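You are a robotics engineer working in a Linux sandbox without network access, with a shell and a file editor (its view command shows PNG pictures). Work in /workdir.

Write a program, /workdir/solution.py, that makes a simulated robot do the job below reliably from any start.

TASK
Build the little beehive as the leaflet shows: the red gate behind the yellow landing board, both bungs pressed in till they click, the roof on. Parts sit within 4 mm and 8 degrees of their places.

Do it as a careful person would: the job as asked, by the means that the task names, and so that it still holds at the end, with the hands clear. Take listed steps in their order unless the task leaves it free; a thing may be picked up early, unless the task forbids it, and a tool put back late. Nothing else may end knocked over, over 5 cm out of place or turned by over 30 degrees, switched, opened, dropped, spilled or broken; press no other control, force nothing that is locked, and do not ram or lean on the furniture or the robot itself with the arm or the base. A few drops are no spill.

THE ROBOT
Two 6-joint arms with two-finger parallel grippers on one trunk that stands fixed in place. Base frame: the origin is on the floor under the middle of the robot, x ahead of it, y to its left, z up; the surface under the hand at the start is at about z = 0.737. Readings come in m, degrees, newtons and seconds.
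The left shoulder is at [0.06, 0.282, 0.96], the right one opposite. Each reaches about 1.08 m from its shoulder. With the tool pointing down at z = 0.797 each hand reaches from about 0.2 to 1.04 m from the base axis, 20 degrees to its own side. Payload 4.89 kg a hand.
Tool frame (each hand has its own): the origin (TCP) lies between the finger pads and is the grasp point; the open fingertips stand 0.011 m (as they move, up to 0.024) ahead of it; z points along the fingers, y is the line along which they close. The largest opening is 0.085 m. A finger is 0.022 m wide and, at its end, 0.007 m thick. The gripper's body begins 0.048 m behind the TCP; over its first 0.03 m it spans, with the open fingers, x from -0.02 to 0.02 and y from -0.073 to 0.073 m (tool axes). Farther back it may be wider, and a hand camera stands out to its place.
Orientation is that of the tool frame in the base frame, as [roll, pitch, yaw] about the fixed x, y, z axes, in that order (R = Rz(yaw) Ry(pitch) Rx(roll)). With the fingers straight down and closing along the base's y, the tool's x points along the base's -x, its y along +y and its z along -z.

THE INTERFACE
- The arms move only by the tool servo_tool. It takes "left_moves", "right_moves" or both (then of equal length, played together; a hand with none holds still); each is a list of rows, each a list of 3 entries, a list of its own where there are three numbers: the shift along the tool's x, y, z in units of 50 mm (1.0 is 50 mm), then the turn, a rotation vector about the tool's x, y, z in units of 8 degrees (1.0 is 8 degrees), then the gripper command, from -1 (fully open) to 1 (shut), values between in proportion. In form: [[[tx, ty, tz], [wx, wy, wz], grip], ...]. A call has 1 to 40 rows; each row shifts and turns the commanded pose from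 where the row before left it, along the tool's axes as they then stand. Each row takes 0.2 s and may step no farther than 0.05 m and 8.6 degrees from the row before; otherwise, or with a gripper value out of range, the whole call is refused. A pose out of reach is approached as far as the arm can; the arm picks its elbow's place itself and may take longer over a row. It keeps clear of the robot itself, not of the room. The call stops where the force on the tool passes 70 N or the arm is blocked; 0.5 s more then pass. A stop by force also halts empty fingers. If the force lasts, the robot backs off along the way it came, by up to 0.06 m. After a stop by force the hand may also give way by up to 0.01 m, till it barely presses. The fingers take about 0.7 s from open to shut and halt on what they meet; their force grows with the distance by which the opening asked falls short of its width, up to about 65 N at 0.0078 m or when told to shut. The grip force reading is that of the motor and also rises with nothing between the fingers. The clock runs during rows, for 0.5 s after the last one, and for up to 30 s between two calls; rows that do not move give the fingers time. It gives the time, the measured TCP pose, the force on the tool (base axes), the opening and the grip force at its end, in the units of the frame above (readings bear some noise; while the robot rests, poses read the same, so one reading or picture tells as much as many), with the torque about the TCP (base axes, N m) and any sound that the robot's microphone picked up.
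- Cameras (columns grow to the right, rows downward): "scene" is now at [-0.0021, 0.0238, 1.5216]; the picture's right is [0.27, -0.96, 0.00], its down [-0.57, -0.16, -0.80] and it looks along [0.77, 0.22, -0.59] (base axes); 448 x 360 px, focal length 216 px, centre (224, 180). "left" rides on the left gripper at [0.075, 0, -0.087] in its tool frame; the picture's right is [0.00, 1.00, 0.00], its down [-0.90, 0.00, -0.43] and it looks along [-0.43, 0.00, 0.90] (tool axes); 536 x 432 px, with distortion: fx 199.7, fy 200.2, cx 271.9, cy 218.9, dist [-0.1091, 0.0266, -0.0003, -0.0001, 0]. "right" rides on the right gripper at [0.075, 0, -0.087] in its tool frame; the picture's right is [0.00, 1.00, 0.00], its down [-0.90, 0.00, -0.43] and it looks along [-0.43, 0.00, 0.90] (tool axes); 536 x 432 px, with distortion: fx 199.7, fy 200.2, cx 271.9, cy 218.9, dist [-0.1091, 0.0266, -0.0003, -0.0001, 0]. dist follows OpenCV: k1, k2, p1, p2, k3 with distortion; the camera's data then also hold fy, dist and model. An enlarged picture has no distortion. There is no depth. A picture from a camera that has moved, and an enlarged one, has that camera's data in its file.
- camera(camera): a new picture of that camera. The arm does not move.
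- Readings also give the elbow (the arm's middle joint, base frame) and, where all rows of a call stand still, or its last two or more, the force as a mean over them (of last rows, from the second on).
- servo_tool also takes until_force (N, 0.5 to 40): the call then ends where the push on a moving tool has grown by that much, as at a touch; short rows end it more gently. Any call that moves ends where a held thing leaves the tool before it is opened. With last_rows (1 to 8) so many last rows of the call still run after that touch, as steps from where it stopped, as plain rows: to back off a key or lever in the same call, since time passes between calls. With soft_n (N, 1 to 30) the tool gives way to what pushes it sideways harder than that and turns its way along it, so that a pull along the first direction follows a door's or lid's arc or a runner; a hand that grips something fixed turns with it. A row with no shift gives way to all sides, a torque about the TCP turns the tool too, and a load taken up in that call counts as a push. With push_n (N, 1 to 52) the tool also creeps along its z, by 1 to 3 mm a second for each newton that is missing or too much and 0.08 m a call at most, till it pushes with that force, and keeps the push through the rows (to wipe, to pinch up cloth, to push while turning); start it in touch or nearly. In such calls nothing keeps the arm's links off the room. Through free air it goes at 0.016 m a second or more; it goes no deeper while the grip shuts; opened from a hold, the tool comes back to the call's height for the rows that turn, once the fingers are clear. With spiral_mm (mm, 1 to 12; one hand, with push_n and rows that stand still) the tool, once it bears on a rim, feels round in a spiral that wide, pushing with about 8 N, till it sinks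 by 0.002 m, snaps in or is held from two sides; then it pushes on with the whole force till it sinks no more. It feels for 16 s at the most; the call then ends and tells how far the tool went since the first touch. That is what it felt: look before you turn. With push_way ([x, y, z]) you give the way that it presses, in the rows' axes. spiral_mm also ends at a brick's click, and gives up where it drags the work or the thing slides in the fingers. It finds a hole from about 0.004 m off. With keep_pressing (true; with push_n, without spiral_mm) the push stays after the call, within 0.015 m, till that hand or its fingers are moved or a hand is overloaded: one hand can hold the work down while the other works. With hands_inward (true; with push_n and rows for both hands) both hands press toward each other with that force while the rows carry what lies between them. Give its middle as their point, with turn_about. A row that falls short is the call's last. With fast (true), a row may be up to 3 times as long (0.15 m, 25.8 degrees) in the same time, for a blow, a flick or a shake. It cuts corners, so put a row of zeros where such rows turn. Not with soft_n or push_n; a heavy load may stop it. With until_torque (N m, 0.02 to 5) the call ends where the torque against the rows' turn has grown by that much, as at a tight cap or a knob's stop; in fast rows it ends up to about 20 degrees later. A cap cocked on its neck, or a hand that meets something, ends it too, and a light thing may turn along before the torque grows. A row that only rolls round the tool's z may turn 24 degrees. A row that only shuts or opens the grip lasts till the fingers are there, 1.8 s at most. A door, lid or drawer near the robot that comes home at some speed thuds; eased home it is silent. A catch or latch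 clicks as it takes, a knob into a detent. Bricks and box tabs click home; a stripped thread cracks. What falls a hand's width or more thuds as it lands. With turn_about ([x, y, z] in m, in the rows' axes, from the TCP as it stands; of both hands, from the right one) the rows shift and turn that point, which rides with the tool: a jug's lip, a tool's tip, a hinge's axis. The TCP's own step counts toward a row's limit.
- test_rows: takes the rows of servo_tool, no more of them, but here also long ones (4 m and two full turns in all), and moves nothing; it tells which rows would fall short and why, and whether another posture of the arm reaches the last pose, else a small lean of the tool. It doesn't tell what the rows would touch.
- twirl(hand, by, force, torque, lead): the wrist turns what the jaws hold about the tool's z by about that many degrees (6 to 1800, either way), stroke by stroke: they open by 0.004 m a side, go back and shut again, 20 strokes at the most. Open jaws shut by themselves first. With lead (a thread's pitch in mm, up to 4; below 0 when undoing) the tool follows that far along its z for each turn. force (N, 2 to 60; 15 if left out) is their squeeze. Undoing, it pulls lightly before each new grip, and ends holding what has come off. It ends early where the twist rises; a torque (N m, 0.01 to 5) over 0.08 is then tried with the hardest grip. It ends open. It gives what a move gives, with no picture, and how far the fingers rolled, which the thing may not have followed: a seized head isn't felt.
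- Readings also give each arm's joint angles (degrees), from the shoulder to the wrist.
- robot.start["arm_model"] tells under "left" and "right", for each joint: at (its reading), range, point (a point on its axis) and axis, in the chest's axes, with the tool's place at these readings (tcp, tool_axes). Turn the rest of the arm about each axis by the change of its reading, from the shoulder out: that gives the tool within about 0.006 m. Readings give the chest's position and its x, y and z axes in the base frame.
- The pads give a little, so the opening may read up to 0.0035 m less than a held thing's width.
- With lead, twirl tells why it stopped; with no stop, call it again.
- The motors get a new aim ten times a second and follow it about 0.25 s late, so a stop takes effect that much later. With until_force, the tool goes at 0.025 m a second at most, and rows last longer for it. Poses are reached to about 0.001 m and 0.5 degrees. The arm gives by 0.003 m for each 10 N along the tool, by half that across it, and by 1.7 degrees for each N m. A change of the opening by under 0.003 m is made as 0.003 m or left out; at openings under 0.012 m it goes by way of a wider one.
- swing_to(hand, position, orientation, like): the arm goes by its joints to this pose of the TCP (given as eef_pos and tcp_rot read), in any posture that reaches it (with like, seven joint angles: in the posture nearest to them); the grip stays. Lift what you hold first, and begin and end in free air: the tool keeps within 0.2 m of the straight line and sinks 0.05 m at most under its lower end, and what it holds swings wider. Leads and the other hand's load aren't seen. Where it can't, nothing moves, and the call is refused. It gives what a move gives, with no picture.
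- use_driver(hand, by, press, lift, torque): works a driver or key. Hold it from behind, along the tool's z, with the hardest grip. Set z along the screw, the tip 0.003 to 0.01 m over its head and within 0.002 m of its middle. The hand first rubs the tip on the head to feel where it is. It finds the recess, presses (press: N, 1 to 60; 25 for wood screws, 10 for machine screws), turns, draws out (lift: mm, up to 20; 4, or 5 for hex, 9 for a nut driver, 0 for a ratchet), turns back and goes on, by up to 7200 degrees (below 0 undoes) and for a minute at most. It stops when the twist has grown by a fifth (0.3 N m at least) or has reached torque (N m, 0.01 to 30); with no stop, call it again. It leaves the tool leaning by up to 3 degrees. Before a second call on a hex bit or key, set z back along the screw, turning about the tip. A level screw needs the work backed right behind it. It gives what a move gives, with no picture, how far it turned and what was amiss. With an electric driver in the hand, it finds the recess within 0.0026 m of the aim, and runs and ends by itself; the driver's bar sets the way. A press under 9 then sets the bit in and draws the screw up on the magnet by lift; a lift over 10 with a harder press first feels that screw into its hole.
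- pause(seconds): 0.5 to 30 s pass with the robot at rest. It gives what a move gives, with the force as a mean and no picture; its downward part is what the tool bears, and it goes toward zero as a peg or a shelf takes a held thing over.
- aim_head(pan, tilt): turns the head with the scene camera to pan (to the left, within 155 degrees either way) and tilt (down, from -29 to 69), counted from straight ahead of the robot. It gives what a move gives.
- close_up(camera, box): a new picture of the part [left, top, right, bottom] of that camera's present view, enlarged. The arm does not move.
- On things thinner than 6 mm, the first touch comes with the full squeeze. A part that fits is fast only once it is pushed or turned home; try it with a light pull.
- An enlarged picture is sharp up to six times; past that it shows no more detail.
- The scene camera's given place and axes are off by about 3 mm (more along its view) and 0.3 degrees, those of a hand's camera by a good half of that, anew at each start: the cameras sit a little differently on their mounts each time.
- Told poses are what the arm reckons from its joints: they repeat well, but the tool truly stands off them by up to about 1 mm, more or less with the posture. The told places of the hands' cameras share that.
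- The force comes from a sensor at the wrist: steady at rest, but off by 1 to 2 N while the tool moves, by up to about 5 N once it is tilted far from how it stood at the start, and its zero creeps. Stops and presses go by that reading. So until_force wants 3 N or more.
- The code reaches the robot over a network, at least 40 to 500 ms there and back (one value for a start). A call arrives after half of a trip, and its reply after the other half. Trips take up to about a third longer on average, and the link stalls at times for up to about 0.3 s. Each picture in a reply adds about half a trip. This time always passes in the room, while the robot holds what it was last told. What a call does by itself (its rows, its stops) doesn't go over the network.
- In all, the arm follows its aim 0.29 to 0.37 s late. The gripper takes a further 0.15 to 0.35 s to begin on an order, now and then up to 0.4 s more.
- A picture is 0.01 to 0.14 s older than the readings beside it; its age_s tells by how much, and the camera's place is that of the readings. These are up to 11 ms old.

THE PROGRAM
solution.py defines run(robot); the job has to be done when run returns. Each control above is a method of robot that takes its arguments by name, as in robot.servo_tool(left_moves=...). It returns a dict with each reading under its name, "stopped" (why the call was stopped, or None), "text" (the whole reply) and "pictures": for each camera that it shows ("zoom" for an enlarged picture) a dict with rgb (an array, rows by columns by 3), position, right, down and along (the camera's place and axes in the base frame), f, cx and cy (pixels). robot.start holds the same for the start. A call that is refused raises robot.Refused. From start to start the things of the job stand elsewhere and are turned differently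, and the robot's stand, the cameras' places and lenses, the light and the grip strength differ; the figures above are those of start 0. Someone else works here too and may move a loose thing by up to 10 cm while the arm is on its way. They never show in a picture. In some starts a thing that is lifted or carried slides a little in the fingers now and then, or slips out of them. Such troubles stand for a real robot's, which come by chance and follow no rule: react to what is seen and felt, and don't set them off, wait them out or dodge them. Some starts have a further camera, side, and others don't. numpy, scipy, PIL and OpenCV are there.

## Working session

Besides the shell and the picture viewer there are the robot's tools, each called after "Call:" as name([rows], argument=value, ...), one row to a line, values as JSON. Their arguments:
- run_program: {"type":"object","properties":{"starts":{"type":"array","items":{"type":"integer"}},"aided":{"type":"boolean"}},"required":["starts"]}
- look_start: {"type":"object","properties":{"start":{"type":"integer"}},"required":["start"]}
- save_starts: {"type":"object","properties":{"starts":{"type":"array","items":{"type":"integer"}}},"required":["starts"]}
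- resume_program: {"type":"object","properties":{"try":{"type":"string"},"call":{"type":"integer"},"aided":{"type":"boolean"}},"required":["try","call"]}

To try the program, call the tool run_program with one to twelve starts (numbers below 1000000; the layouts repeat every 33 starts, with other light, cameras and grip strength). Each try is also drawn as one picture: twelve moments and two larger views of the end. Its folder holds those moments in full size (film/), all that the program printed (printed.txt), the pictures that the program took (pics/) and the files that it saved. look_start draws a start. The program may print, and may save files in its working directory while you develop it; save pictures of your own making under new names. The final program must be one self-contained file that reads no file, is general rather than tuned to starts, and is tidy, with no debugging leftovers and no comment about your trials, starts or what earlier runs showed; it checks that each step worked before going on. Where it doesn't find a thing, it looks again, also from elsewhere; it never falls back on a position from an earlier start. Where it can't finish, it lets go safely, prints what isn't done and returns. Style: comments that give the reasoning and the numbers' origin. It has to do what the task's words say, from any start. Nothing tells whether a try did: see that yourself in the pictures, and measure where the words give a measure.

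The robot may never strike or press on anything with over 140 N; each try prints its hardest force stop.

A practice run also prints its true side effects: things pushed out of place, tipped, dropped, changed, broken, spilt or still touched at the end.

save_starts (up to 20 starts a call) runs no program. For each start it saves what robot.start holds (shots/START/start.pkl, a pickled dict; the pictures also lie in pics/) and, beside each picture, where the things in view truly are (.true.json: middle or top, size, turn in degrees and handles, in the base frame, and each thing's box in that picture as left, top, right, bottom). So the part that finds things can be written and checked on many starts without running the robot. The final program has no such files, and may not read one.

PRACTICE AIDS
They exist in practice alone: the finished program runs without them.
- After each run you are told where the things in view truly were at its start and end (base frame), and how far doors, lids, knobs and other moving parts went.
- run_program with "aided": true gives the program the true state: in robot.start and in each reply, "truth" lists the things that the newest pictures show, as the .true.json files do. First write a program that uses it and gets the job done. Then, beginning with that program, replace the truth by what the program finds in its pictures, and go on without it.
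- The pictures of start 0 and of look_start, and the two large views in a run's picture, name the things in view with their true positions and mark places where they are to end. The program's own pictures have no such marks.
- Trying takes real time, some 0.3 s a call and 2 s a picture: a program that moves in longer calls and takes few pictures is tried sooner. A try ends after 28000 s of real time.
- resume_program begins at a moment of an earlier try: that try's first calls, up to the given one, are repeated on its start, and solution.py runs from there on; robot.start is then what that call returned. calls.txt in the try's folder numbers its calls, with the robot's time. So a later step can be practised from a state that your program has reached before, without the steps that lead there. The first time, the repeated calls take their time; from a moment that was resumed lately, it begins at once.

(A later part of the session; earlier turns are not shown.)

```bash
cd /workdir && cat src/30_vision.py src/35_search.py
```

```text
# ----------------------------------------------------------------------------
# Seeing: the shapes' edges are laid over the pictures and fitted to them
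# ----------------------------------------------------------------------------

class Thing:
    """A rigid thing in the room, as far as it is known."""

    def __init__(self, name, shape, pose=None):
        self.name, self.shape, self.pose = name, shape, pose
        self.carrier = None  # the rack, hive or arm that it moves with

    @property
    def middle(self):
        return apply(self.pose, self.shape.middle)

    @property
    def corners(self):
        return apply(self.pose, self.shape.corners)


def ramp(x, zero, one):
    return np.clip((x - zero) / (one - zero), 0, 1)


def likeness(rgb, colour):
    """0 to 1: how well pixels suit a material.

    Log ratios of the channels do not change with brightness, and the ramps
    leave room for about 0.1 of colour cast.
    """
    level = np.log(rgb.astype(np.float32) + 6)
    r, b = level[..., 0] - level[..., 1], level[..., 2] - level[..., 1]
    if colour in ("wood", "cork"):
        return ramp(r, 0.0, 0.1) * ramp(r, 0.85, 0.65) * ramp(r - b, 0.15, 0.3)
    if colour == "cedar":
        return ramp(r, 0.1, 0.22) * ramp(r + b, 0.65, 0.45)
    if colour == "yellow":
        return ramp(r, -0.1, 0.0) * ramp(r + b, -0.35, -0.55)
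    if colour in ("red", "maroon"):
        return ramp(r, 0.35, 0.55) * ramp(r + 1.5 * b, 0.15, 0.35)
    if colour == "green":
        return ramp(r, -0.15, -0.35) * ramp(b, -0.15, -0.35)
    if colour == "pale":
        return ramp(r, 0.1, 0.0) * ramp(r, -0.65, -0.45) * ramp(b, -0.4, -0.22)
    if colour in ("white", "steel"):
        return ramp(np.hypot(r, b), 0.5, 0.3)
    return ramp(level[..., 1], 5.2, 4.8)


class View:
    """One picture without distortion, with its camera's pose (x right, y down, z along)."""

    def __init__(self, picture, pose, doubt, robot_parts=()):
        """Views that share the object `doubt` (the spread of their pose) are corrected together."""
        self.rgb = np.ascontiguousarray(picture["rgb"]).astype(np.float32)
        self.height, self.width = self.rgb.shape[:2]
        self.f = picture["f"]
        self.centre = np.array([picture["cx"], picture["cy"]]) - 0.5  # OpenCV counts from a pixel's middle
        self.pose, self.told, self.doubt, self.robot_parts = pose, pose, doubt, list(robot_parts)
        # The root evens out the contrast of edges in light and in shade.
        self.tones = cv2.GaussianBlur(np.sqrt(self.rgb + 4), (0, 0), 0.7)
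        self.maps = {}

    @property
    def eye(self):
        return self.pose[:3, 3]

    def colour_map(self, colour):
        if colour not in self.maps:
            self.maps[colour] = likeness(self.rgb, colour)
        return self.maps[colour]

    def project(self, points):
        """Pixels and depths of points."""
        local = (points - self.eye) @ self.pose[:3, :3]
        depth = np.maximum(local[..., 2], 1e-4)
        return local[..., :2] / depth[..., None] * self.f + self.centre, depth

    def on_level(self, pixels, z):
        """Where the pixels' rays meet a height."""
        flat = (np.asarray(pixels, float) - self.centre) / self.f
        rays = np.concatenate([flat, np.ones_like(flat[..., :1])], -1) @ self.pose[:3, :3].T
        return self.eye + rays * ((z - self.eye[2]) / np.minimum(rays[..., 2:], -1e-3))

    def inside(self, pixels, border):
        return ((pixels > border) & (pixels < np.array([self.width, self.height]) - 1 - border)).all(-1)


def sample(image, pixels):
    pixels = pixels.astype(np.float32)
    return cv2.remap(image, pixels[..., 0], pixels[..., 1], cv2.INTER_LINEAR, borderMode=cv2.BORDER_REPLICATE)


class Outline:
    """The samples of a thing's edges that one view should show."""

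    STEP = 0.5  # pixels between the probes across an edge

    def __init__(self, thing, view, others=()):
        shape, R = thing.shape, thing.pose[:3, :3]
        eye = apply(inverse(thing.pose), view.eye)
        to_eye = unit(eye - shape.points)
        face_a, face_b = dots(shape.normals_a, to_eye), dots(shape.normals_b, to_eye)
        border = (face_a > 0) != (face_b > 0)
        crease = np.minimum(face_a, face_b) > 0.12  # a face seen flatter than this merges with the border
        wanted = np.choose(shape.kinds, [border | crease, border, np.maximum(face_a, face_b) > 0.12, face_a > 0.3])
        index = np.flatnonzero(wanted)
        index = index[view.inside(view.project(apply(thing.pose, shape.points[index]))[0], 4)]
        outward = unit(shape.normals_a + shape.normals_b)
        lifted = shape.points + 0.3 * MM * (to_eye + outward * (shape.kinds != JOINT)[:, None])
        index = index[~shape.hides(eye, lifted[index])]
        for other in [*others, *view.robot_parts]:
            if other is not thing and other.pose is not None and len(index):
                back = inverse(other.pose)
                index = index[~other.shape.hides(apply(back, view.eye), apply(back @ thing.pose, lifted[index]))]
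        kinds, outward, tangents = shape.kinds[index], outward[index], shape.tangents[index]
        sideways = unit(np.cross(tangents, to_eye[index]))
        away = np.where((kinds == RIM)[:, None], shape.normals_b[index], outward)
        sideways *= np.where(dots(sideways, away) < 0, -1, 1)[:, None]
        # A rounded edge shows where the line of sight grazes the rounding.
        bevels = np.where(kinds == SHARP, shape.bevels[index], 0.0)[:, None]
        grazed = np.where(border[index, None], sideways, outward)
        points = shape.points[index] + bevels * (grazed - np.sqrt(2) * outward)

        self.thing, self.view, self.index = thing, view, index
        self.border = (border[index] & (kinds != JOINT)) | (kinds == RIM)
        self.colours, self.lengths = shape.colours[index], shape.lengths[index]
        self.weights = np.where(self.border, 1.0, np.where(bevels[:, 0] > 0, 0.1, 0.5))
        self.points = apply(thing.pose, points)
        self.pixels, depth = view.project(self.points)
        # The picture of an edge is the plane through the eye and the edge.
        plane = sideways @ R.T
        across = (plane @ view.pose[:3, :3])[:, :2]
        self.normals = unit(across)
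        self.scale = view.f / depth / np.maximum(np.linalg.norm(across, axis=1), 1e-6)  # pixels a metre
        self.plane = plane

    def __len__(self):
        return len(self.index)

    def rates(self, pivot):
        """Metres that each sample moves across its edge for a step about the pivot."""
        return np.c_[self.plane, np.cross(self.points - pivot, self.plane)]

    def probe(self, reach):
        """Edge strength (0 to 1) and raw slope at offsets across each edge, out to `reach` pixels."""
        count = int(reach / self.STEP) + 6
        offsets = np.arange(-count, count + 1) * self.STEP
        grid = self.pixels[:, None] + offsets[None, :, None] * self.normals[:, None]
        along = 1.5 * (self.normals[:, ::-1] * [1, -1])[:, None]
        left, middle, right = (sample(self.view.tones, grid + k * along) for k in (-1, 0, 1))
        slope = np.linalg.norm(np.gradient((left + middle + right) / 3, self.STEP, axis=1), axis=2)
        aslant = np.linalg.norm(right - left, axis=2) / 3  # large where an edge runs another way
        clean = np.maximum(slope - 1.5 * aslant, 0)
        strength = clean ** 2 / (clean ** 2 + 0.3 ** 2)  # grain gives slopes of about 0.1
        within = sample(self.view.rgb, grid - 2.0 * self.normals[:, None])
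        for colour in np.unique(self.colours[self.border]):
            rows = self.border & (self.colours == colour)
            strength[rows] *= 0.15 + 0.85 * likeness(within[rows], COLOURS[colour])
        return offsets, strength * self.view.inside(grid, 1), slope

    def match(self, tolerance):
        """For each sample: metres to the likeliest edge near it, and the trust in that (0 to 1)."""
        width = np.maximum(tolerance * self.scale, 0.7)[:, None]
        offsets, strength, slope = self.probe(min(3 * width.max(), 40))
        before, here, after = slope[:, :-2], slope[:, 1:-1], slope[:, 2:]
        peak = (here > before) & (here >= after)
        # Sharpening leaves a faint echo on both sides of a strong edge.
        peak &= here > 0.4 * ndimage.maximum_filter1d(slope, 13, axis=1)[:, 1:-1]
        place = offsets[1:-1] + self.STEP * 0.5 * (before - after) / np.minimum(before - 2 * here + after, -1e-6)
        trust = np.where(peak, strength[:, 1:-1] * np.exp(-0.5 * np.minimum((place / width) ** 2, 50)), 0)
        rows, best = np.arange(len(self)), trust.argmax(1)
        trust = trust[rows, best]
        return np.where(trust > 0, place[rows, best], 0) / self.scale, trust


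def outlines(things, views, others):
    found = (Outline(thing, view, [*things, *(o for o in others if o not in things)])
             for thing in things for view in views)
    return [outline for outline in found if len(outline)]


def agreement(things, views, others, tolerance=0.7 * MM):
    """(share of the things' visible borders that the pictures bear out, length of these borders)."""
    seen = total = 0.0
    for outline in outlines(things, views, others):
        lengths = outline.lengths * outline.border
        seen += lengths @ ramp(outline.match(tolerance)[1], 0.1, 0.4)
        total += lengths.sum()
    return seen / max(total, 1e-9), total


def move_things(things, motion):
    for thing in things:
        thing.pose = motion @ thing.pose


def put(things, pose):
    """Move things as one body so that the first has this pose."""
    move_things(things, pose @ inverse(things[0].pose))


def align(things, views, others, doubt, rng):
    """Shift things as one body to where their edges suit the pictures best.

    This is a random search that narrows down, so that it is not caught by the
    nearest of several parallel edges as a plain fit would be.
    """
    found = outlines(things, views, others)
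    if not found:
        return
    pivot = things[0].middle
    rates = np.vstack([o.rates(pivot) for o in found]) * doubt
    weights = np.concatenate([o.weights for o in found])
    reach = 2.5 * np.percentile(np.linalg.norm(rates, axis=1), 90) + MM
    cells = np.linspace(-reach, reach, 161)
    cell = cells[1] - cells[0]
    table = []
    for o in found:
        offsets, strength, _ = o.probe(min(reach * o.scale.max(), 120))
        strength = ndimage.maximum_filter1d(strength, 1 + int(cell * np.median(o.scale) / o.STEP), axis=1)
        columns = np.rint((cells * o.scale[:, None] - offsets[0]) / o.STEP).astype(int)
        table.append(np.take_along_axis(strength, np.clip(columns, 0, len(offsets) - 1), axis=1))
    table = np.vstack(table)
    rows = rng.permutation(len(table))[:500]
    table, rates, weights = table[rows], rates[rows] / cell, weights[rows] / weights[rows].sum()
    steps = np.vstack([np.zeros(6), rng.normal(size=(1500, 6))])
    for width in (0.3, 0.2, 0.13, 0.08, 0.05, 0.03):
        blur = max(width * 32, 0.4 * MM / cell)  # 32 cells are one standard deviation
        kernel = -0.5 * (np.arange(-int(3 * blur), int(3 * blur) + 1) / blur) ** 2
        soft = np.exp(ndimage.grey_dilation(np.log(table + 1e-3), structure=kernel[None]))
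        soft[:, [0, -1]] = 0
        columns = np.clip(np.rint(steps @ rates.T + 80).astype(int), 0, 160)
        scores = soft[np.arange(len(soft)), columns] @ weights - 0.003 * (steps ** 2).sum(1)
        best = steps[np.argsort(-scores)[:40]]
        steps = np.vstack([best, np.repeat(best, 20, 0) + width * rng.normal(size=(800, 6))])
    move_things(things, nudge(best[0] * doubt, pivot))


def align_view(view, things, others, millimetres, rng):
    """Shift a view, rather than the things, to where they suit it best."""
    before = things[0].pose
    align(things, [view], others, spread(millimetres, millimetres, 0.01, 0.01), rng)
    move_things([*things, view], before @ inverse(things[0].pose))


def refine(bodies, views, others, tolerances=(1.5, 1.0, 0.6, 0.4, 0.3), expected=None, fixed_views=False):
    """Least-squares fit of bodies, each (things, spread), and of the views' own poses.

    The spreads hold each body near its `expected` pose (by default the present
    one). Tolerances are in millimetres. Returns the covariance of the bodies' steps.
    """
    rigs = list({id(v.doubt): [w for w in views if w.doubt is v.doubt] for v in views}.values())
    groups = [things for things, _ in bodies] + rigs
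    doubts = np.concatenate([doubt for _, doubt in bodies] + [rig[0].doubt * (1e-3 if fixed_views else 1) for rig in rigs])
    priors = list(expected or [things[0].pose for things, _ in bodies])
    priors += [rig[0].pose if fixed_views else rig[0].told for rig in rigs]
    everything = list(dict.fromkeys([*others, *(t for things, _ in bodies for t in things)]))
    for tolerance in tolerances:
        pivots = [things[0].middle for things, _ in bodies] + [rig[0].eye.copy() for rig in rigs]
        normal = np.diag(doubts ** -2.0)
        pull = np.concatenate([step_between(g[0].pose, prior, pivot)
                               for g, prior, pivot in zip(groups, priors, pivots)]) / doubts ** 2
        for (i, (things, _)), (j, rig) in itertools.product(enumerate(bodies), enumerate(rigs, len(bodies))):
            slots = np.r_[6 * i:6 * i + 6, 6 * j:6 * j + 6]
            for o in outlines(things, rig, everything):
                miss, trust = o.match(tolerance * MM)
                # An edge is found to about 0.4 pixels, and the shapes are right to about 0.2 mm.
                weights = trust * o.weights / ((0.4 / o.scale) ** 2 + (0.2 * MM) ** 2)
                rates = np.c_[o.rates(pivots[i]), -o.rates(pivots[j])]
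                normal[np.ix_(slots, slots)] += rates.T @ (rates * weights[:, None])
                pull[slots] += rates.T @ (weights * miss)
        steps = np.linalg.solve(normal, pull).reshape(-1, 6)
        for group, step, pivot in zip(groups, steps, pivots):
            move_things(group, nudge(step, pivot))
    return np.linalg.inv(normal)[:6 * len(bodies), :6 * len(bodies)]


# ----------------------------------------------------------------------------
# Searching: things are found anywhere on the table by their colours and edges
# ----------------------------------------------------------------------------

class Table:
    CELL = 5 * MM

    def __init__(self, view, height):
        """The top is made up of the large patches of the colour that is commonest in front of the robot."""
        self.height = height
        x, y = np.meshgrid(np.arange(0.2, 1.5, self.CELL), np.arange(-0.9, 1.1, self.CELL))
        pixels = view.project(np.stack([x, y, np.full_like(x, height)], -1))[0]
        level = np.log(sample(cv2.GaussianBlur(view.rgb, (0, 0), 1), pixels) + 6)
        tint = level[..., [0, 2]] - level[..., [1]]
        ahead = tint[(np.abs(x - 0.75) < 0.25) & (np.abs(y - 0.1) < 0.5)]
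        likes = np.linalg.norm(ahead[::37, None] - ahead[::11], axis=2) < 0.05
        same = (np.linalg.norm(tint - ahead[::37][likes.sum(1).argmax()], axis=2) < 0.17) & view.inside(pixels, 0)
        labels = ndimage.label(ndimage.binary_opening(same, iterations=4))[0]
        areas = np.bincount(labels.ravel(), labels.ravel() > 0)
        top = areas[labels] >= 0.1 * areas.max()
        middle, size, yaw = cv2.minAreaRect(np.float32(np.c_[x[top], y[top]] / MM))
        self.thing = Thing("table", Shape([box(both(size[0] / 2), both(size[1] / 2), (-30, 0), "dark")],
                                          [block(both(size[0] / 2 + 5), both(size[1] / 2 + 5), (-90, 0))]),
                           shift(z=height) @ place(*middle, 0, yaw))

    def margins(self, points):
        """How far points lie inside the top's edges."""
        return (self.thing.shape.high - np.abs(apply(inverse(self.thing.pose), points)))[..., :2].min(-1)

    def scatter(self, count, rng):
        return apply(self.thing.pose, rng.uniform(-1, 1, (count, 3)) * self.thing.shape.high)


class Evidence:
    """Maps of one view for the search: where each colour is, and where edges run in each direction."""

    WAYS = 12
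    UNKNOWN = 0.35  # the worth of a pixel that something else explains, or that is out of view

    def __init__(self, view, others):
        self.view, self.maps = view, {}
        self.taken = np.zeros(view.rgb.shape[:2], bool)
        for thing in others:
            for colour in {solid.colour for solid in thing.shape.solids}:
                suits = True if thing.name == "leaflet" else view.colour_map(colour) > 0.3
                self.taken |= self._cover(thing, colour) & suits
        for part in view.robot_parts:
            self.taken |= self._cover(part, part.shape.solids[0].colour)

    def _cover(self, thing, colour):
        mask = np.zeros(self.taken.shape, np.uint8)
        for solid in thing.shape.solids:
            pixels, depth = self.view.project(apply(thing.pose, solid.corners))
            if solid.colour == colour and depth.min() > 5 * MM:
                cv2.fillConvexPoly(mask, cv2.convexHull(np.rint(pixels).astype(np.int32)), 1)
        return cv2.dilate(mask, np.ones((3, 3))) > 0

    def edges(self):
        dy, dx = np.gradient(self.view.tones, axis=(0, 1))
        xx, xy, yy = (cv2.GaussianBlur(dots(a, b), (0, 0), 0.7) for a, b in ((dx, dx), (dx, dy), (dy, dy)))
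        maps = []
        for angle in np.arange(self.WAYS) * np.pi / self.WAYS:
            c, s = np.float32([np.cos(angle), np.sin(angle)])
            lengthwise = c * c * xx + 2 * c * s * xy + s * s * yy
            clean = np.maximum(xx + yy - 10 * lengthwise, 0)  # nothing is left of edges over 18 degrees off
            maps.append(clean / (clean + 0.35 ** 2))
        return maps

    def layers(self, blur):
        """(colour maps, edge maps, pixels in a cell), blurred by so many pixels and with a border."""
        cell = max(1, int(blur / 1.5))
        size = (self.view.width // cell, self.view.height // cell)
        reach = np.ones((1 + 2 * int(0.8 * blur),) * 2)

        def soften(image, width, border):
            small = cv2.resize(image[:size[1] * cell, :size[0] * cell], size, interpolation=cv2.INTER_AREA)
            return np.pad(cv2.GaussianBlur(small, (0, 0), width / cell), 1, constant_values=border)

        if blur not in self.maps:
            self.maps[blur] = (
                np.array([soften(np.where(self.taken, self.UNKNOWN, self.view.colour_map(colour)), 0.7 * blur, self.UNKNOWN)
                          for colour in COLOURS]),
                np.array([soften(cv2.dilate(edges, reach), 0.6 * blur, self.UNKNOWN) for edges in self.edges]), cell)
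        return self.maps[blur]


class Looks:
    """What things that stand together show from each direction: points on their faces and on their edges."""

    COUNT = 64
    _turns = np.arange(300) * np.pi * (3 - np.sqrt(5))  # the golden angle spreads directions evenly
    _heights = np.linspace(-0.997, 0.997, 300)
    DIRECTIONS = np.c_[np.sqrt(1 - _heights ** 2) * np.cos(_turns), np.sqrt(1 - _heights ** 2) * np.sin(_turns), _heights]

    def __init__(self, things, rng):
        back = inverse(things[0].pose)
        self.things = [Thing(t.name, t.shape, back @ t.pose) for t in things]
        corners = np.vstack([t.corners for t in self.things])
        self.corners = corners[ConvexHull(corners).vertices]
        self.middle = (corners.min(0) + corners.max(0)) / 2
        self.radius = np.linalg.norm(corners - self.middle, axis=1).max()
        self.rng = rng
        # Per direction and sample: a face point, its colour, an edge point, and a point 1 mm along that edge.
        self.samples = np.full((len(self.DIRECTIONS), self.COUNT, 10), np.nan, np.float32)

    def _learn(self, direction):
        eye = self.middle + 0.8 * self.DIRECTIONS[direction]
        view = View({"rgb": np.zeros((32, 32, 3)), "f": 10, "cx": 16, "cy": 16},
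                    pose_of(frame_along(self.middle - eye), eye), None)
        faces, colours = face_points(self.things, eye, (), self.rng)
        found = outlines(self.things, [view], ())
        points = np.vstack([o.points for o in found])
        ahead = points + MM * np.vstack([o.thing.shape.tangents[o.index] @ o.thing.pose[:3, :3].T for o in found])
        shares = np.cumsum(np.concatenate([o.weights * np.sqrt(o.lengths) for o in found]))
        picks = np.searchsorted(shares, (np.arange(self.COUNT) + 0.5) / self.COUNT * shares[-1])
        self.samples[direction] = np.c_[np.resize(np.c_[faces, colours], (self.COUNT, 4)), points[picks], ahead[picks]]

    def scores(self, turns, middles, evidence, tolerance):
        """0 to 1 for each guess: how well one view suits it."""
        view = evidence.view
        to_eye = np.einsum("ni,nij->nj", view.eye - middles, turns)
        directions = (to_eye @ self.DIRECTIONS.T).argmax(1)
        for direction in np.unique(directions):
            if np.isnan(self.samples[direction, 0, 0]):
                self._learn(direction)
        blur = tolerance * view.f / np.median(np.linalg.norm(to_eye, axis=1))
        colours, edges, cell = evidence.layers(1.5 ** round(np.log(np.clip(blur, 1, 25)) / np.log(1.5)))
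        axes = np.float32(turns.transpose(0, 2, 1) @ view.pose[:3, :3])
        origins = np.float32((middles - turns @ self.middle - view.eye) @ view.pose[:3, :3])[:, None]

        def project(points):
            local = points @ axes + origins
            return local[..., :2] / np.maximum(local[..., 2:], 0.01) * np.float32(view.f)

        def read(maps, layer, pixels):
            column, row = (np.clip((pixels[..., i] + (view.centre[i] + 0.5)) / cell + 1, 0, maps.shape[2 - i] - 1).astype(int)
                           for i in (0, 1))
            return maps[layer.astype(int) % len(maps), row, column].mean(1)

        samples = self.samples[directions]
        on_edges = project(samples[..., 4:7])
        run = project(samples[..., 7:]) - on_edges
        ways = np.rint(np.arctan2(run[..., 1], run[..., 0]) * evidence.WAYS / np.pi)
        return read(colours, samples[..., 3], project(samples[..., :3])) * (0.1 + 0.9 * read(edges, ways, on_edges))


def face_points(things, eye, others, rng, rays=900):
    """Points that the eye sees of the things' faces, with the numbers of their colours."""
    corners = np.vstack([t.corners for t in things])
    middle = (corners.min(0) + corners.max(0)) / 2
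    axes = frame_along(middle - eye)
    local = (corners - eye) @ axes
    flat = local[:, :2] / np.maximum(local[:, 2:], 0.03)
    aims = eye + np.c_[rng.uniform(flat.min(0), flat.max(0), (rays, 2)), np.ones(rays)] @ axes.T
    entries = np.hstack([t.shape.entries(apply(inverse(t.pose), eye), apply(inverse(t.pose), aims)) for t in things])
    colours = np.array([COLOURS.index(solid.colour) for t in things for solid in t.shape.solids])[entries.argmin(1)]
    seen = np.isfinite(entries.min(1))
    points = eye + (aims - eye) * np.where(seen, entries.min(1), 1)[:, None]
    for other in others:
        if other not in things:
            back = inverse(other.pose)
            seen &= ~other.shape.hides(apply(back, eye), apply(back, points))
    return points[seen], colours[seen]


def colour_share(things, views, others):
    """The share of the things' visible faces that has their colour in the pictures."""
    suits = []
    for view in views:
        points, colours = face_points(things, view.eye, [*others, *view.robot_parts], np.random.default_rng(0))
        pixels = view.project(points)[0]
        for colour in np.unique(colours):
            column, row = np.rint(pixels[(colours == colour) & view.inside(pixels, 0)]).astype(int).T
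            suits += list(likeness(view.rgb[row, column], COLOURS[colour]))
    return np.mean(suits) if suits else 0.0


def guesses(things, views, others, table, rng, fallen, near):
    """The likeliest poses of things that stand on the table as one body, or lie on it any way up if fallen.

    Thousands of random guesses are scored; the best breed nearby ones, while
    the maps that they are scored on get sharper.
    """
    looks = Looks(things, rng)
    evidence = [Evidence(view, others) for view in views]
    rise = looks.middle[2] - looks.corners[:, 2].min()
    middles = table.scatter(200000, rng) + UP * (15 * MM if fallen else rise)
    if near is not None:
        middles = middles[np.argsort(np.linalg.norm(middles - near, axis=1))[:12000]]  # about 15 cm round it
    wanted = {solid.colour for thing in things for solid in thing.shape.solids}
    promise = np.full(len(middles), 1e-9)
    for each in evidence:
        colour = np.max([each.view.colour_map(c) for c in wanted], axis=0) * ~each.taken
        pixels, depth = each.view.project(middles)
        seen = each.view.inside(pixels, 0)
        if seen.any():
            width = 1 + 2 * int(0.25 * looks.radius * each.view.f / np.median(depth[seen]))
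            promise[seen] += cv2.blur(colour, (width, width))[tuple(pixels[seen, ::-1].astype(int).T)] ** 2
    count = 8000
    middles = middles[rng.choice(len(middles), count, p=promise / promise.sum())]
    turns = Rotation.from_rotvec(rng.uniform(0, 2 * np.pi, (count, 1)) * UP).as_matrix()
    if fallen:
        turns = turns @ rng.choice(things[0].shape.rests, count)
        turns[::2] = Rotation.from_quat(rng.normal(size=(count // 2, 4))).as_matrix()  # it may lean on something
    tilting = np.array([fallen, fallen, 1.0])
    for tolerance in np.geomspace(min(0.12 * looks.radius, 12 * MM), 1.5 * MM, 8 if fallen else 6):
        middles[:, 2] = table.height - (turns[:, 2] @ (looks.corners - looks.middle).T).min(1)
        scores = sum(looks.scores(turns, middles, each, tolerance) for each in evidence) * (table.margins(middles) > 0)
        order = np.argsort(-scores)[:3000]
        turns, middles = turns[order], middles[order]
        # One guess is kept for each neighbourhood, so that a wrong favourite cannot crowd out the rest.
        marks = np.c_[middles, turns.reshape(-1, 9) * looks.radius / 2]
        kept, left = [], np.arange(len(marks))
        while len(left) and len(kept) < 100:
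            kept.append(left[0])
            left = left[np.linalg.norm(marks[left] - marks[left[0]], axis=1) > max(2.5 * tolerance, 10 * MM)]
        best = [pose_of(R, p - R @ looks.middle) for R, p in zip(turns[kept], middles[kept])]
        parents = np.repeat(kept, np.linspace(60, 15, len(kept)).astype(int))
        steps = rng.normal(size=(len(parents), 6)) * 1.3 * tolerance * (np.diff(parents, prepend=-1) == 0)[:, None]
        turns = Rotation.from_rotvec(steps[:, 3:] * tilting * 1.5 / looks.radius).as_matrix() @ turns[parents]
        middles = middles[parents] + steps[:, :3]
    return best


def best_of(things, poses, views, others, doubt, rng):
    """Fit things from each of some first guesses. Returns the best as (how well it suits, from 0 to 1, pose)."""
    results = []
    for pose in poses:
        put(things, pose)
        align(things, views, others, doubt, rng)
        refine([(things, doubt)], views, others, (2.0, 1.2, 0.8), fixed_views=True)
        share, length = agreement(things, views, others)
        in_sight = ramp(length, 0, 1.5 * things[0].shape.radius)
        results.append((share * in_sight * colour_share(things, views, others), things[0].pose))
    note('search', things[0].name, [round(float(r[0]), 2) for r in results])  #D
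    return max(results, key=lambda result: result[0])


def search(things, views, others, table, rng, fallen=False, near=None):
    """Where things are on the table, as (how well that suits the views, pose)."""
    doubt = spread(3, 2, 4, 4) if fallen else spread(3, 0.05, 0.02, 2)
    return best_of(things, guesses(things, views, others, table, rng, fallen, near)[:6], views, others, doubt, rng)


def search_in_hand(part, tool, views, others, rng):
    """The like for a part that has slid or swung between the pads of a tool."""
    looks = Looks([part], rng)
    slides = np.arange(-24, 25, 3) * MM
    poses = np.array([tool @ shift(x, 0, z) for x in slides for z in slides])[:, None] @ np.array(
        [turn("y", angle) @ inverse(tool) @ part.pose for angle in range(-60, 61, 3)])
    poses = poses.reshape(-1, 4, 4)
    scores = sum(looks.scores(poses[:, :3, :3], poses[:, :3] @ np.r_[looks.middle, 1], Evidence(view, others), 2.5 * MM)
                 for view in views)
    return best_of([part], poses[np.argsort(-scores)[[0, 3, 10, 30]]], views, others, spread(2, 2, 2, 2), rng)
```

```bash
cd /workdir && cat src/40_reach.py src/50_grasps.py src/60_robot.py
```

```text
# ----------------------------------------------------------------------------
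# Clearance between boxes and balls
# ----------------------------------------------------------------------------

FAR = 0.06  # larger gaps are not told apart


def blocks_of(things):
    """The things' clearance boxes in the room, as (poses, half sizes)."""
    things = [t for t in things if t.pose is not None]
    return (np.concatenate([t.pose @ t.shape.block_poses for t in things]),
            np.concatenate([t.shape.block_halves for t in things]))


def point_gaps(points, blocks):
    """Distances from points (..., 3) to each box."""
    poses, halves = blocks
    axes = poses[:, :3, :3].transpose(1, 0, 2).reshape(3, -1)
    origins = np.einsum("mi,mij->mj", poses[:, :3, 3], poses[:, :3, :3])
    local = (points @ axes).reshape(*points.shape[:-1], len(poses), 3) - origins
    beyond = np.maximum(np.abs(local) - halves, 0)
    return np.sqrt(dots(beyond, beyond))


def shape_gaps(shape, poses, blocks, far=FAR):
    """For each pose of a shape, its least gap to the boxes (by separating axes; below 0 they overlap)."""
    own = poses[:, None] @ shape.block_poses
    radii = np.linalg.norm(shape.block_halves, axis=1)
    n, k, m = np.nonzero(point_gaps(own[..., :3, 3], blocks) - radii[:, None] < far)
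    A, B, a, b = own[n, k], blocks[0][m], shape.block_halves[k], blocks[1][m]
    C = A[:, :3, :3].transpose(0, 2, 1) @ B[:, :3, :3]
    t = np.einsum("nij,ni->nj", A[:, :3, :3], B[:, :3, 3] - A[:, :3, 3])
    size = np.abs(C)
    gaps = np.maximum((np.abs(t) - a - np.einsum("nij,nj->ni", size, b)).max(1, initial=-1),
                      (np.abs(np.einsum("ni,nij->nj", t, C)) - b - np.einsum("nij,ni->nj", size, a)).max(1, initial=-1))
    for i, j in itertools.product(range(3), range(3)):
        i1, i2, j1, j2 = (i + 1) % 3, (i + 2) % 3, (j + 1) % 3, (j + 2) % 3
        length = np.sqrt(np.maximum(1 - C[:, i, j] ** 2, 1e-6))
        gap = (np.abs(t[:, i2] * C[:, i1, j] - t[:, i1] * C[:, i2, j]) - a[:, i1] * size[:, i2, j]
               - a[:, i2] * size[:, i1, j] - b[:, j1] * size[:, i, j2] - b[:, j2] * size[:, i, j1]) / length
        gaps = np.where(length > 0.05, np.maximum(gaps, gap), gaps)
    least = np.full(len(poses), far)
    np.minimum.at(least, n, gaps)
    return least


# ----------------------------------------------------------------------------
# The arm's geometry
# ----------------------------------------------------------------------------

class Linkage:
    """Closed-form kinematics of one arm, for the posture that it starts in (elbow up).

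    A stance is (heading, out, height, pitch, bend, roll): the heading of the
    arm's plane, the first wrist joint's place in that plane, and the three
    wrist angles, in radians and metres. The way between two stances that are
    within the limits is within them too. Lengths are those of the arm model.
    """

    UPPER, FORE, WRIST, TOOL = 0.425, 0.392, 0.1, 0.242
    LONGEST = 0.803  # the elbow stays 21 degrees short of straight, where it still moves precisely

    def __init__(self, base):
        self.base = np.array(base)
        self.aside = -0.134 * np.sign(base[1])

    @staticmethod
    def _axes(heading_):
        zero = np.zeros_like(heading_)
        return (np.stack([np.cos(heading_), np.sin(heading_), zero], -1),
                np.stack([-np.sin(heading_), np.cos(heading_), zero], -1))

    def stances(self, poses):
        x, z = poses[..., :3, 0], poses[..., :3, 2]
        wrist = poses[..., :3, 3] - self.TOOL * z - self.base
        distance = np.maximum(np.hypot(wrist[..., 0], wrist[..., 1]), 0.135)
        heading_ = np.arctan2(wrist[..., 1], wrist[..., 0]) - np.arcsin(self.aside / distance)
        out, side = self._axes(heading_)
        link = unit(np.cross(z, side))
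        joint = wrist - self.WRIST * link
        return np.stack([heading_, dots(joint, out), joint[..., 2], np.arctan2(link[..., 2], dots(link, out)),
                         np.arcsin(np.clip(dots(z, side), -1, 1)),
                         np.arctan2(dots(np.cross(-link, x), z), dots(-link, x))], -1)

    def _frames(self, stances):
        heading_, reach, height, pitch, bend, roll = (stances[..., i, None] for i in range(6))
        out, side = self._axes(heading_[..., 0])
        link = np.cos(pitch) * out + np.sin(pitch) * UP
        z = np.cos(bend) * np.cross(side, link) + np.sin(bend) * side
        x = -np.cos(roll) * link - np.sin(roll) * np.cross(z, link)
        return out, side, self.base + reach * out + height * UP, link, x, z

    def poses(self, stances):
        _, side, joint, link, x, z = self._frames(stances)
        T = np.zeros(stances.shape[:-1] + (4, 4))
        T[..., :3, :] = np.stack([x, np.cross(z, x), z, joint + self.aside * side + self.WRIST * link + self.TOOL * z], -1)
        T[..., 3, 3] = 1
        return T

    def allows(self, stances, spare=0.0):
        """Whether stances keep off the joints' ends and the wrist's singularity, with `spare` metres of reach."""
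        heading_, reach, height, pitch, bend, roll = np.moveaxis(stances, -1, 0)
        length = np.hypot(reach, height)
        return ((np.abs(heading_) < 1.7) & (reach > 0.1) & (length > 0.25) & (length < self.LONGEST - spare)
                & (pitch > -1.4) & (pitch < 2.0) & (np.abs(bend) < 1.25) & (np.abs(roll) < np.radians(172) - 10 * spare))

    def reaches(self, poses, spare=0.0):
        return self.allows(self.stances(poses), spare)

    def links(self, poses):
        """The arm's links as (one end, other end, radius)."""
        stances = self.stances(poses)
        out, side, joint, link, _, z = self._frames(stances)
        reach, height = stances[..., 1, None], stances[..., 2, None]
        length = np.hypot(reach, height)
        cos = (self.UPPER ** 2 + length ** 2 - self.FORE ** 2) / (2 * self.UPPER * length)
        rise = np.arctan2(height, reach) + np.arccos(np.clip(cos, -1, 1))
        elbow = self.base + self.UPPER * (np.cos(rise) * out + np.sin(rise) * UP)
        aside = self.aside * side
        wrist = joint + aside + self.WRIST * link
        return [(self.base + aside, elbow + aside, 0.06), (elbow, joint, 0.05),
                (joint - 0.15 * aside, joint + aside, 0.044), (joint + aside - 0.025 * link, wrist, 0.044),
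                (wrist - 0.025 * z, wrist + 0.09 * z, 0.044)]

    def balls(self, poses):
        """The links as strings of balls: (middles, radii)."""
        middles, radii = [], []
        for (a, b, radius), count in zip(self.links(poses), (7, 9, 5, 4, 4)):
            middles += [a + (b - a) * t for t in np.linspace(0, 1, count)]
            radii += [1.1 * radius] * count
        return np.stack(middles, -2), np.array(radii)

    def link_gaps(self, poses, blocks):
        """For each tool pose, the least gap of forearm and wrist to the boxes, less 10 mm for their rough shapes."""
        middles, radii = self.balls(poses)
        return (point_gaps(middles[:, 7:], blocks) - radii[7:, None]).min((1, 2)) - 10 * MM

    def gaps(self, poses, opening, blocks):
        return np.minimum(self.link_gaps(poses, blocks), shape_gaps(hand_shape(round(opening / MM)), poses, blocks))


# ----------------------------------------------------------------------------
# How each kind of part can be held, and where it belongs
# ----------------------------------------------------------------------------

def pinch(closing, tip, lean, width, cost):
    """Two grasps (camera on either side) as (tool pose in the part's frame, width, cost).

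    The fingers close along a level direction (`closing`, degrees from x). The
    middle of their tips is at `tip`: (along the closing direction, across it,
    height) in millimetres. They come from above, leaning toward +across.
    """
    T = (turn("z", closing) @ place(*tip) @ turn("x", 180 - lean) @ shift(z=-tip_reach(width * MM)))
    return [(T @ turn("z", roll), width * MM, cost) for roll in (90, -90)]


def lean_cost(lean):
    return (abs(lean) / 45) ** 2 if abs(lean) < 60 else 1.8 + (abs(lean) - 60) / 60


def edge_grasps(closing, width, half, bottom, top, depths, spots, under=True):
    """Grasps over the edges of an upright board; depths maps a grasp's depth to its cost."""
    grasps = []
    for (depth, cost), across, lean in itertools.product(depths.items(), spots, range(-60, 61, 15)):
        # Of a leaning pad, 22 mm wide with rounded corners, one corner goes deepest.
        height = top - depth + 8 * abs(np.sin(np.radians(lean)))
        grasps += pinch(closing, (0, across, height), lean, width, cost + lean_cost(lean) + (across / half) ** 2)
    depth = max(depths)
    for side, part, slant in itertools.product(SIGNS, (0.2, 0.45, 0.7), (-30, 0, 30)):
        lean = side * 90 + slant
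        grasps += pinch(closing, (0, side * (half - depth), top + part * (bottom - top)), lean, width, 1.5 + lean_cost(lean))
    for part, slant in itertools.product((-0.5, 0, 0.5) if under else (), (-30, 0, 30)):
        grasps += pinch(closing, (0, part * half, bottom + depth), 180 + slant, width, 4.0)
    return grasps


def span_grasps(closing, width, tips, leans, cost, along=0):
    return [g for tip in tips for lean in leans
            for g in pinch(closing, (along, *tip), lean, width, cost + lean_cost(lean - np.mean(leans)))]


HOVER = 30 * MM  # a part is brought this far above its guides; the posts' pins take 12 mm of that


class Kind:
    """What parts of one kind have in common.

    travel: how far above its seat the part first meets its guides.
    narrows: heights above the seat where it enters further guides.
    turns: the turns about z under which it looks and fits the same.
    passable: whether two hands have room on it at once.
    tight: how far above its seat a push fit begins to bind.
    slide: how far above its seat it is guided well enough to be let go.
    before: how far in front of its seat it hovers, to keep off a wall behind it.
    """

    def __init__(self, shape, grasps, travel, narrows=(), turns=(0, 180), passable=True, tight=0, slide=13, before=0):
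        self.shape, self.turns, self.passable = shape, turns, passable
        self.travel, self.tight, self.slide = travel * MM, tight * MM, slide * MM
        self.hover = shift(0, -before * MM, self.travel + HOVER)
        self.narrows = [self.travel] + [n * MM for n in narrows]
        poses, widths, costs = (np.array(column) for column in zip(*grasps))
        free = np.zeros(len(poses), bool)
        for width in np.unique(widths):  # only the pads may touch the part
            rows = widths == width
            free[rows] = shape_gaps(hand_shape(round(width / MM) + 2), poses[rows],
                                    (shape.block_poses, shape.block_halves), 2 * MM) > 0.5 * MM
        self.grasps, self.widths, self.costs = poses[free], widths[free], costs[free]

    def blindness(self, grasps):
        """0 to 1: a hand's camera that stands right over the part cannot see how its lower end meets the guides."""
        eyes = (grasps @ np.array([75 * MM, 0, -87 * MM, 1]))[:, :2]
        return ramp(np.maximum(self.shape.low[:2] - eyes, eyes - self.shape.high[:2]).max(1), 30 * MM, 10 * MM)


def kinds_of_parts():
    wall = {26: 0.0, 20: 0.4}
    # In the hive the outermost frame and the feeder leave the fingers little
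    # room, so there are shallow grasps too.
    bar = {19: 0.0, 12: 0.5, 9: 1.0}
    slants = range(-45, 46, 15)
    long_grasps = edge_grasps(90, 10, 105, 0, 115, wall, (-86, -71, -47, -22, 0, 22, 41, 71, 86))
    # Held by two of its teeth, a long wall lets the hand lean across it, which adds much reach.
    long_grasps += [g for lean in (15, 30, 60) for side in SIGNS for g in pinch(
        0, (6, -side * 15, 110.4) if lean == 60 else (6, 0, 103.5 + lean / 10), side * lean, 44.6, 1.3 + lean_cost(lean))]
    bar_spots = range(-48, 49, 12)
    # At each lean the pads cover as much of the gate's knob as they can without touching its plate.
    tips = {45: (-24.5, 85), 30: (-22.2, 80), 15: (-19.2, 75), 0: (-15, 71),
            -15: (-13.7, 72), -30: (-12.7, 73), -45: (-11, 74), -60: (-8.7, 75)}
    knob = [g for lean, tip in tips.items() for g in pinch(0, (0, *tip), lean, 12, lean_cost(lean + 15) / 2)]
    # A gate that lies is taken by its long edges, from whichever face is up; on edge, it is taken by its faces.
    heights = range(15, 76, 10)
    lying = [g for depth, cost in ((8, 2.0), (4, 2.5), (1, 3.2)) for side in SIGNS
             for g in span_grasps(0, 44, [(-side * depth, z) for z in heights], [side * 90 + s for s in slants], cost)]
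    lying += [(T, width, cost + 1) for T, width, cost in edge_grasps(90, 4, 22, 0, 90, {19: 0.0}, ())]
    feeder = edge_grasps(0, 34, 47, -98, 0, {19: 0.0, 12: 0.5, 9: 1.0}, range(-32, 33, 8))
    posts = [g for closing in range(0, 360, 90) for side in SIGNS for lean in slants for g in pinch(
        closing, (61, side * 114, 108) if closing % 180 else (114, side * 61, 108), lean, 28, lean_cost(lean))]

    def by_handle(height, width, leans, weight, closings=(90,)):
        return [g for closing in closings for lean in leans for g in pinch(
            closing, (0, 0, height + 11 * abs(np.sin(np.radians(lean)))), lean, width, weight * lean_cost(lean))]

    return {
        "hive floor": Kind(floor_shape(), posts, 0),
        "end wall": Kind(end_wall_shape(), edge_grasps(0, 10, 52, 0, 115, wall, range(-36, 37, 9)), POST_TOP - FLOOR_TOP),
        "plain long wall": Kind(long_wall_shape(False), long_grasps, POST_TOP - FLOOR_TOP, turns=(0,)),
        "numbered long wall": Kind(long_wall_shape(True), long_grasps, POST_TOP - FLOOR_TOP, turns=(0,)),
        "gate": Kind(gate_shape(), knob + lying, 60, turns=(0,), slide=22, before=12),
        "frame": Kind(frame_shape(), edge_grasps(0, 16, 54.5, -98, 0, bar, bar_spots, under=False), 99, (13,)),
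        "excluder": Kind(excluder_shape(), edge_grasps(0, 6, 54, -110, 0, bar, bar_spots, under=False), 111, (13,)),
        "feeder": Kind(feeder_shape(), feeder, 99, (33, 13)),
        "crown board": Kind(crown_shape(), by_handle(9.5, 14, slants, 1), PIN_TOP - POST_TOP, passable=False),
        "bung": Kind(bung_shape(), by_handle(9, 31.7, (-30, -15, 0, 15, 30), 3, range(0, 180, 15)), CROWN_TOP,
                     turns=tuple(range(0, 360, 30)), passable=False, tight=5),
        "roof": Kind(roof_shape(), by_handle(68.5, 16, slants, 2), 26, passable=False),
    }


HANGING = FLOOR_TOP + 113.6  # a 12 mm bar in a notch whose bottom is 101.6 mm up the wall
ROOF_SEAT = 123.5  # its skirt reaches down past the crown board

# The leaflet's steps: (part, its pose in the hive, the parts that guide it there)
STEPS = ([("end wall", place(i * 114, 0, FLOOR_TOP), ["hive floor"]) for i in SIGNS]
         + [("plain long wall", place(0, 61, FLOOR_TOP), ["hive floor"]),
            ("numbered long wall", place(0, -61, FLOOR_TOP), ["hive floor"]),
            ("gate", place(GATE_X, -68.5, FLOOR_TOP), ["numbered long wall"])]
         + [(name, place(x, 0, HANGING), ["plain long wall", "numbered long wall"])
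            for name, x in zip(["frame"] * 5 + ["excluder", "feeder"], [*FRAME_NOTCHES, EXCLUDER_NOTCH, FEEDER_NOTCH])]
         + [("crown board", place(z=POST_TOP), ["hive floor"])]
         + [("bung", place(i * BUNG_X, 0, POST_TOP), ["crown board"]) for i in SIGNS]
         + [("roof", place(z=ROOF_SEAT), ["hive floor"])])


# ----------------------------------------------------------------------------
# The robot: cameras and arms
# ----------------------------------------------------------------------------

class Setback(Exception):
    """A step did not work out; the job looks again and plans anew."""

    def __init__(self, why, lost=None):
        super().__init__(why)
        self.lost = lost  # a thing whose place is no longer known


def told_pose(picture):
    axes = np.c_[picture["right"], picture["down"], picture["along"]]
    return pose_of(Rotation.from_matrix(axes).as_matrix(), picture["position"])


class Camera:
    SHARPEST = 6  # enlargement past which no detail is gained

    def __init__(self, body, name, doubt, arm=None):
        picture = body.robot.start["pictures"][name]
        self.body, self.name, self.doubt, self.arm = body, name, doubt, arm
        self.size = np.array(picture["rgb"].shape[1::-1])
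        self.f, self.centre = picture["f"], np.array([picture["cx"], picture["cy"]])
        self.k1, self.k2 = picture.get("dist", (0, 0))[:2]
        self.mount = inverse(self.holder) @ told_pose(picture)

    @property
    def holder(self):
        return self.arm.pose if self.arm else np.eye(4)

    @property
    def pose(self):
        return self.holder @ self.mount

    def adopt(self, view, doubt):
        """Take over the corrected pose of a view that was taken from where the camera is now."""
        self.mount, self.doubt = inverse(self.holder) @ view.pose, doubt

    def pixels(self, points):
        local = apply(inverse(self.pose), points)
        flat = local[:, :2] / np.maximum(local[:, 2:], 0.02)
        r2 = np.minimum(dots(flat, flat), 4)[:, None]
        return np.clip(flat * (1 + self.k1 * r2 + self.k2 * r2 ** 2) * self.f + self.centre, 0, self.size)

    def look(self, points, tiles=1):
        """An enlarged view that holds the points, put together from tiles x tiles pictures."""
        pixels = self.pixels(points)
        low, high = pixels.min(0), pixels.max(0)
        share = np.clip(1.1 * ((high - low) / self.size).max(), tiles / self.SHARPEST, 1)
        size = (share * self.size / tiles).astype(int)
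        corner = np.clip((low + high - tiles * size) / 2, 0, self.size - tiles * size).astype(int)
        first, *rest = (self._enlarge(corner + size * tile, size) for tile in np.ndindex(tiles, tiles))
        whole = np.tile(first["rgb"], (tiles, tiles, 1))
        for picture in rest:
            offset = np.float32([[1, 0, first["cx"] - picture["cx"]], [0, 1, first["cy"] - picture["cy"]]])
            cv2.warpAffine(picture["rgb"], offset, whole.shape[1::-1], whole, borderMode=cv2.BORDER_TRANSPARENT)
        view = View(dict(first, rgb=whole), self.pose, self.doubt.copy(), self.body.visible_parts(self.arm))
        view.arms, view.own = [(a.pose, a.opening) for a in self.body.arms], self.body.arms.index(self.arm) if self.arm else None  #D
        return view

    def _enlarge(self, corner, size):
        edges = [int(v) for v in (*corner, *(corner + size))]
        return self.body.robot.close_up(camera=self.name, box=edges)["pictures"]["zoom"]


@functools.lru_cache(maxsize=None)
def rod_shape(length, radius):
    return Shape([Solid(circle(0, 0, -radius, radius, 8), circle(0, 0, length + radius, radius, 8), "white")],
                 [block(both(radius), both(radius), (-radius, length + radius))], with_edges=False)


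class Arm:
    def __init__(self, body, side):
        self.body, self.side = body, side
        start = body.robot.start
        self.linkage = Linkage(np.add(start["chest position"], start["arm_model"][side]["point"][0]))
        self.outward = np.sign(self.linkage.base[1])
        # Parked here, the arm hides nothing of the table from the head and leaves the other arm room.
        self.parking = shift(0.5, 0.55 * self.outward, 1.17) @ turn("y", 180)
        self.held = self.hold = self.width = None  # the part in the fingers, its pose in the tool frame, its width
        self.bias = np.zeros(6)  # the step from the told pose to where the pictures put the tool
        self.asked = WIDEST
        self.read(start)
        self.camera = Camera(body, side, spread(2, 2, 0.2, 0.2), self)

    def read(self, reply):
        self.told = pose_of(Rotation.from_euler("xyz", reply[self.side + "_tcp_rot"], degrees=True).as_matrix(),
                            reply[self.side + "_eef_pos"])
        self.force = np.array(reply[self.side + "_force"])
        self.opening = float(np.clip(reply[self.side + "_grip_width"], 0, WIDEST))
        self.rebias(self.bias)

    def rebias(self, bias):
        self.bias = bias
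        self.pose = nudge(bias, self.told[:3, 3]) @ self.told
        if self.held:
            self.held.pose = self.pose @ self.hold

    def locate(self, view):
        """Take the tool's pose, and with it the hold, from a fitted view of its camera."""
        pose = view.pose @ inverse(self.camera.mount)
        if self.held:
            self.hold = inverse(pose) @ self.held.pose
        self.rebias(step_between(self.told, pose, self.told[:3, 3]))

    def take(self, part, grasp):
        self.held, self.hold, self.width = part, inverse(grasp), self.opening
        part.carrier, part.pose = self, self.pose @ self.hold

    def calibrate_camera(self, rng):
        """The camera sits up to 3 mm off its told place; the fingertips in its picture show by how much."""
        tips = Thing("fingertips", fingertips_shape(self.opening), self.pose)
        view = self.camera.look(tips.corners)
        view.robot_parts = []
        align_view(view, [tips], [], 1.7, rng)
        refine([([tips], spread(0.05, 0.05, 0.01, 0.01))], [view], [], (0.6, 0.4, 0.3, 0.2))
        note('tips', self.side, agreement([tips], [view], []), (inverse(self.pose) @ view.pose)[:3, 3] * 1000); snap('tips', [view], [tips])  #D
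        if agreement([tips], [view], [])[0] > 0.4:
            self.camera.adopt(view, spread(1, 1, 0.2, 0.2))

    def hand(self, pose=None):
        return Thing("hand", hand_shape(round(self.opening / MM)), self.pose if pose is None else pose)

    def limbs(self, pose=None):
        return [Thing("link", rod_shape(round(np.linalg.norm(b - a) / MM), round(radius / MM)),
                      pose_of(frame_along(b - a), a))
                for a, b, radius in self.linkage.links(self.pose if pose is None else pose)]

    def follow(self, poses, rest=0, **options):
        """Lead the tool through the poses, then let it rest for some rows. Returns why it stopped early, or None.

        Rows count from the measured pose, so that the arm's steady sag does not add up.
        """
        told = np.array([nudge(-self.bias, T[:3, 3]) @ T for T in (self.pose, *poses)])
        grip = float(1 - 2 * self.asked / WIDEST)
        rows = [[(T[:3, 3] / 0.05).tolist(), (Rotation.from_matrix(T[:3, :3]).as_rotvec(degrees=True) / 8).tolist(), grip]
                for T in inverse(told[:-1]) @ told[1:]] + [[[0, 0, 0], [0, 0, 0], grip]] * rest
        for first in range(0, len(rows), 40):
            reply = self.body.robot.servo_tool(**{self.side + "_moves": rows[first:first + 40]}, **options)
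            self.body.hear(reply)
            moved(self, poses, len(rows), options, reply)  #D
            if self.held and self.opening < 0.5 * self.width:
                part, self.held = self.held, None
                raise Setback(f"the {part.name} slipped out of the fingers", part)
            if reply["stopped"]:
                return reply["stopped"]
        return None

    def glide(self, target, stride=15 * MM, **options):
        return self.follow(line(self.pose, target, stride), rest=1, **options)

    def settle(self, target, point):
        """Go to a pose close by so that a point (tool frame) comes as near to its place as it can.

        The arm moves in whole millimetres and half degrees. So it is turned
        first, and what the turn leaves at the point is made up by whole steps.
        """
        for _ in range(3):
            far, angle = apart(self.pose, target)
            if far > 2 * MM or angle > 0.35:
                self.glide(target, 4 * MM)
        for _ in range(2):
            miss = (apply(target, point) - apply(self.pose, point)) / MM
            if np.abs(miss[:2]).max() > 0.55:
                self.glide(shift(*np.rint(miss) * MM) @ self.pose)

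    def set_fingers(self, opening):
        self.asked = float(np.clip(opening, 0, WIDEST))
        self.follow([], rest=3)


class Body:
    """The robot's arms and cameras."""

    def __init__(self, robot):
        self.robot, self.clicks = robot, 0
        self.arms = [Arm(self, "left"), Arm(self, "right")]
        self.head = Camera(self, "scene", spread(4, 4, 0.35, 0.35))

    def hear(self, reply):
        for arm in self.arms:
            arm.read(reply)
        self.clicks += any(word in reply["text"] for word in ("snap", "click"))

    def other(self, arm):
        return self.arms[arm is self.arms[0]]

    def visible_parts(self, seen_from):
        """The parts of the robot that may hide something from a hand's camera, or from the head's."""
        return [part for arm in self.arms for part in [arm.hand()] + ([] if arm is seen_from else arm.limbs())]
```

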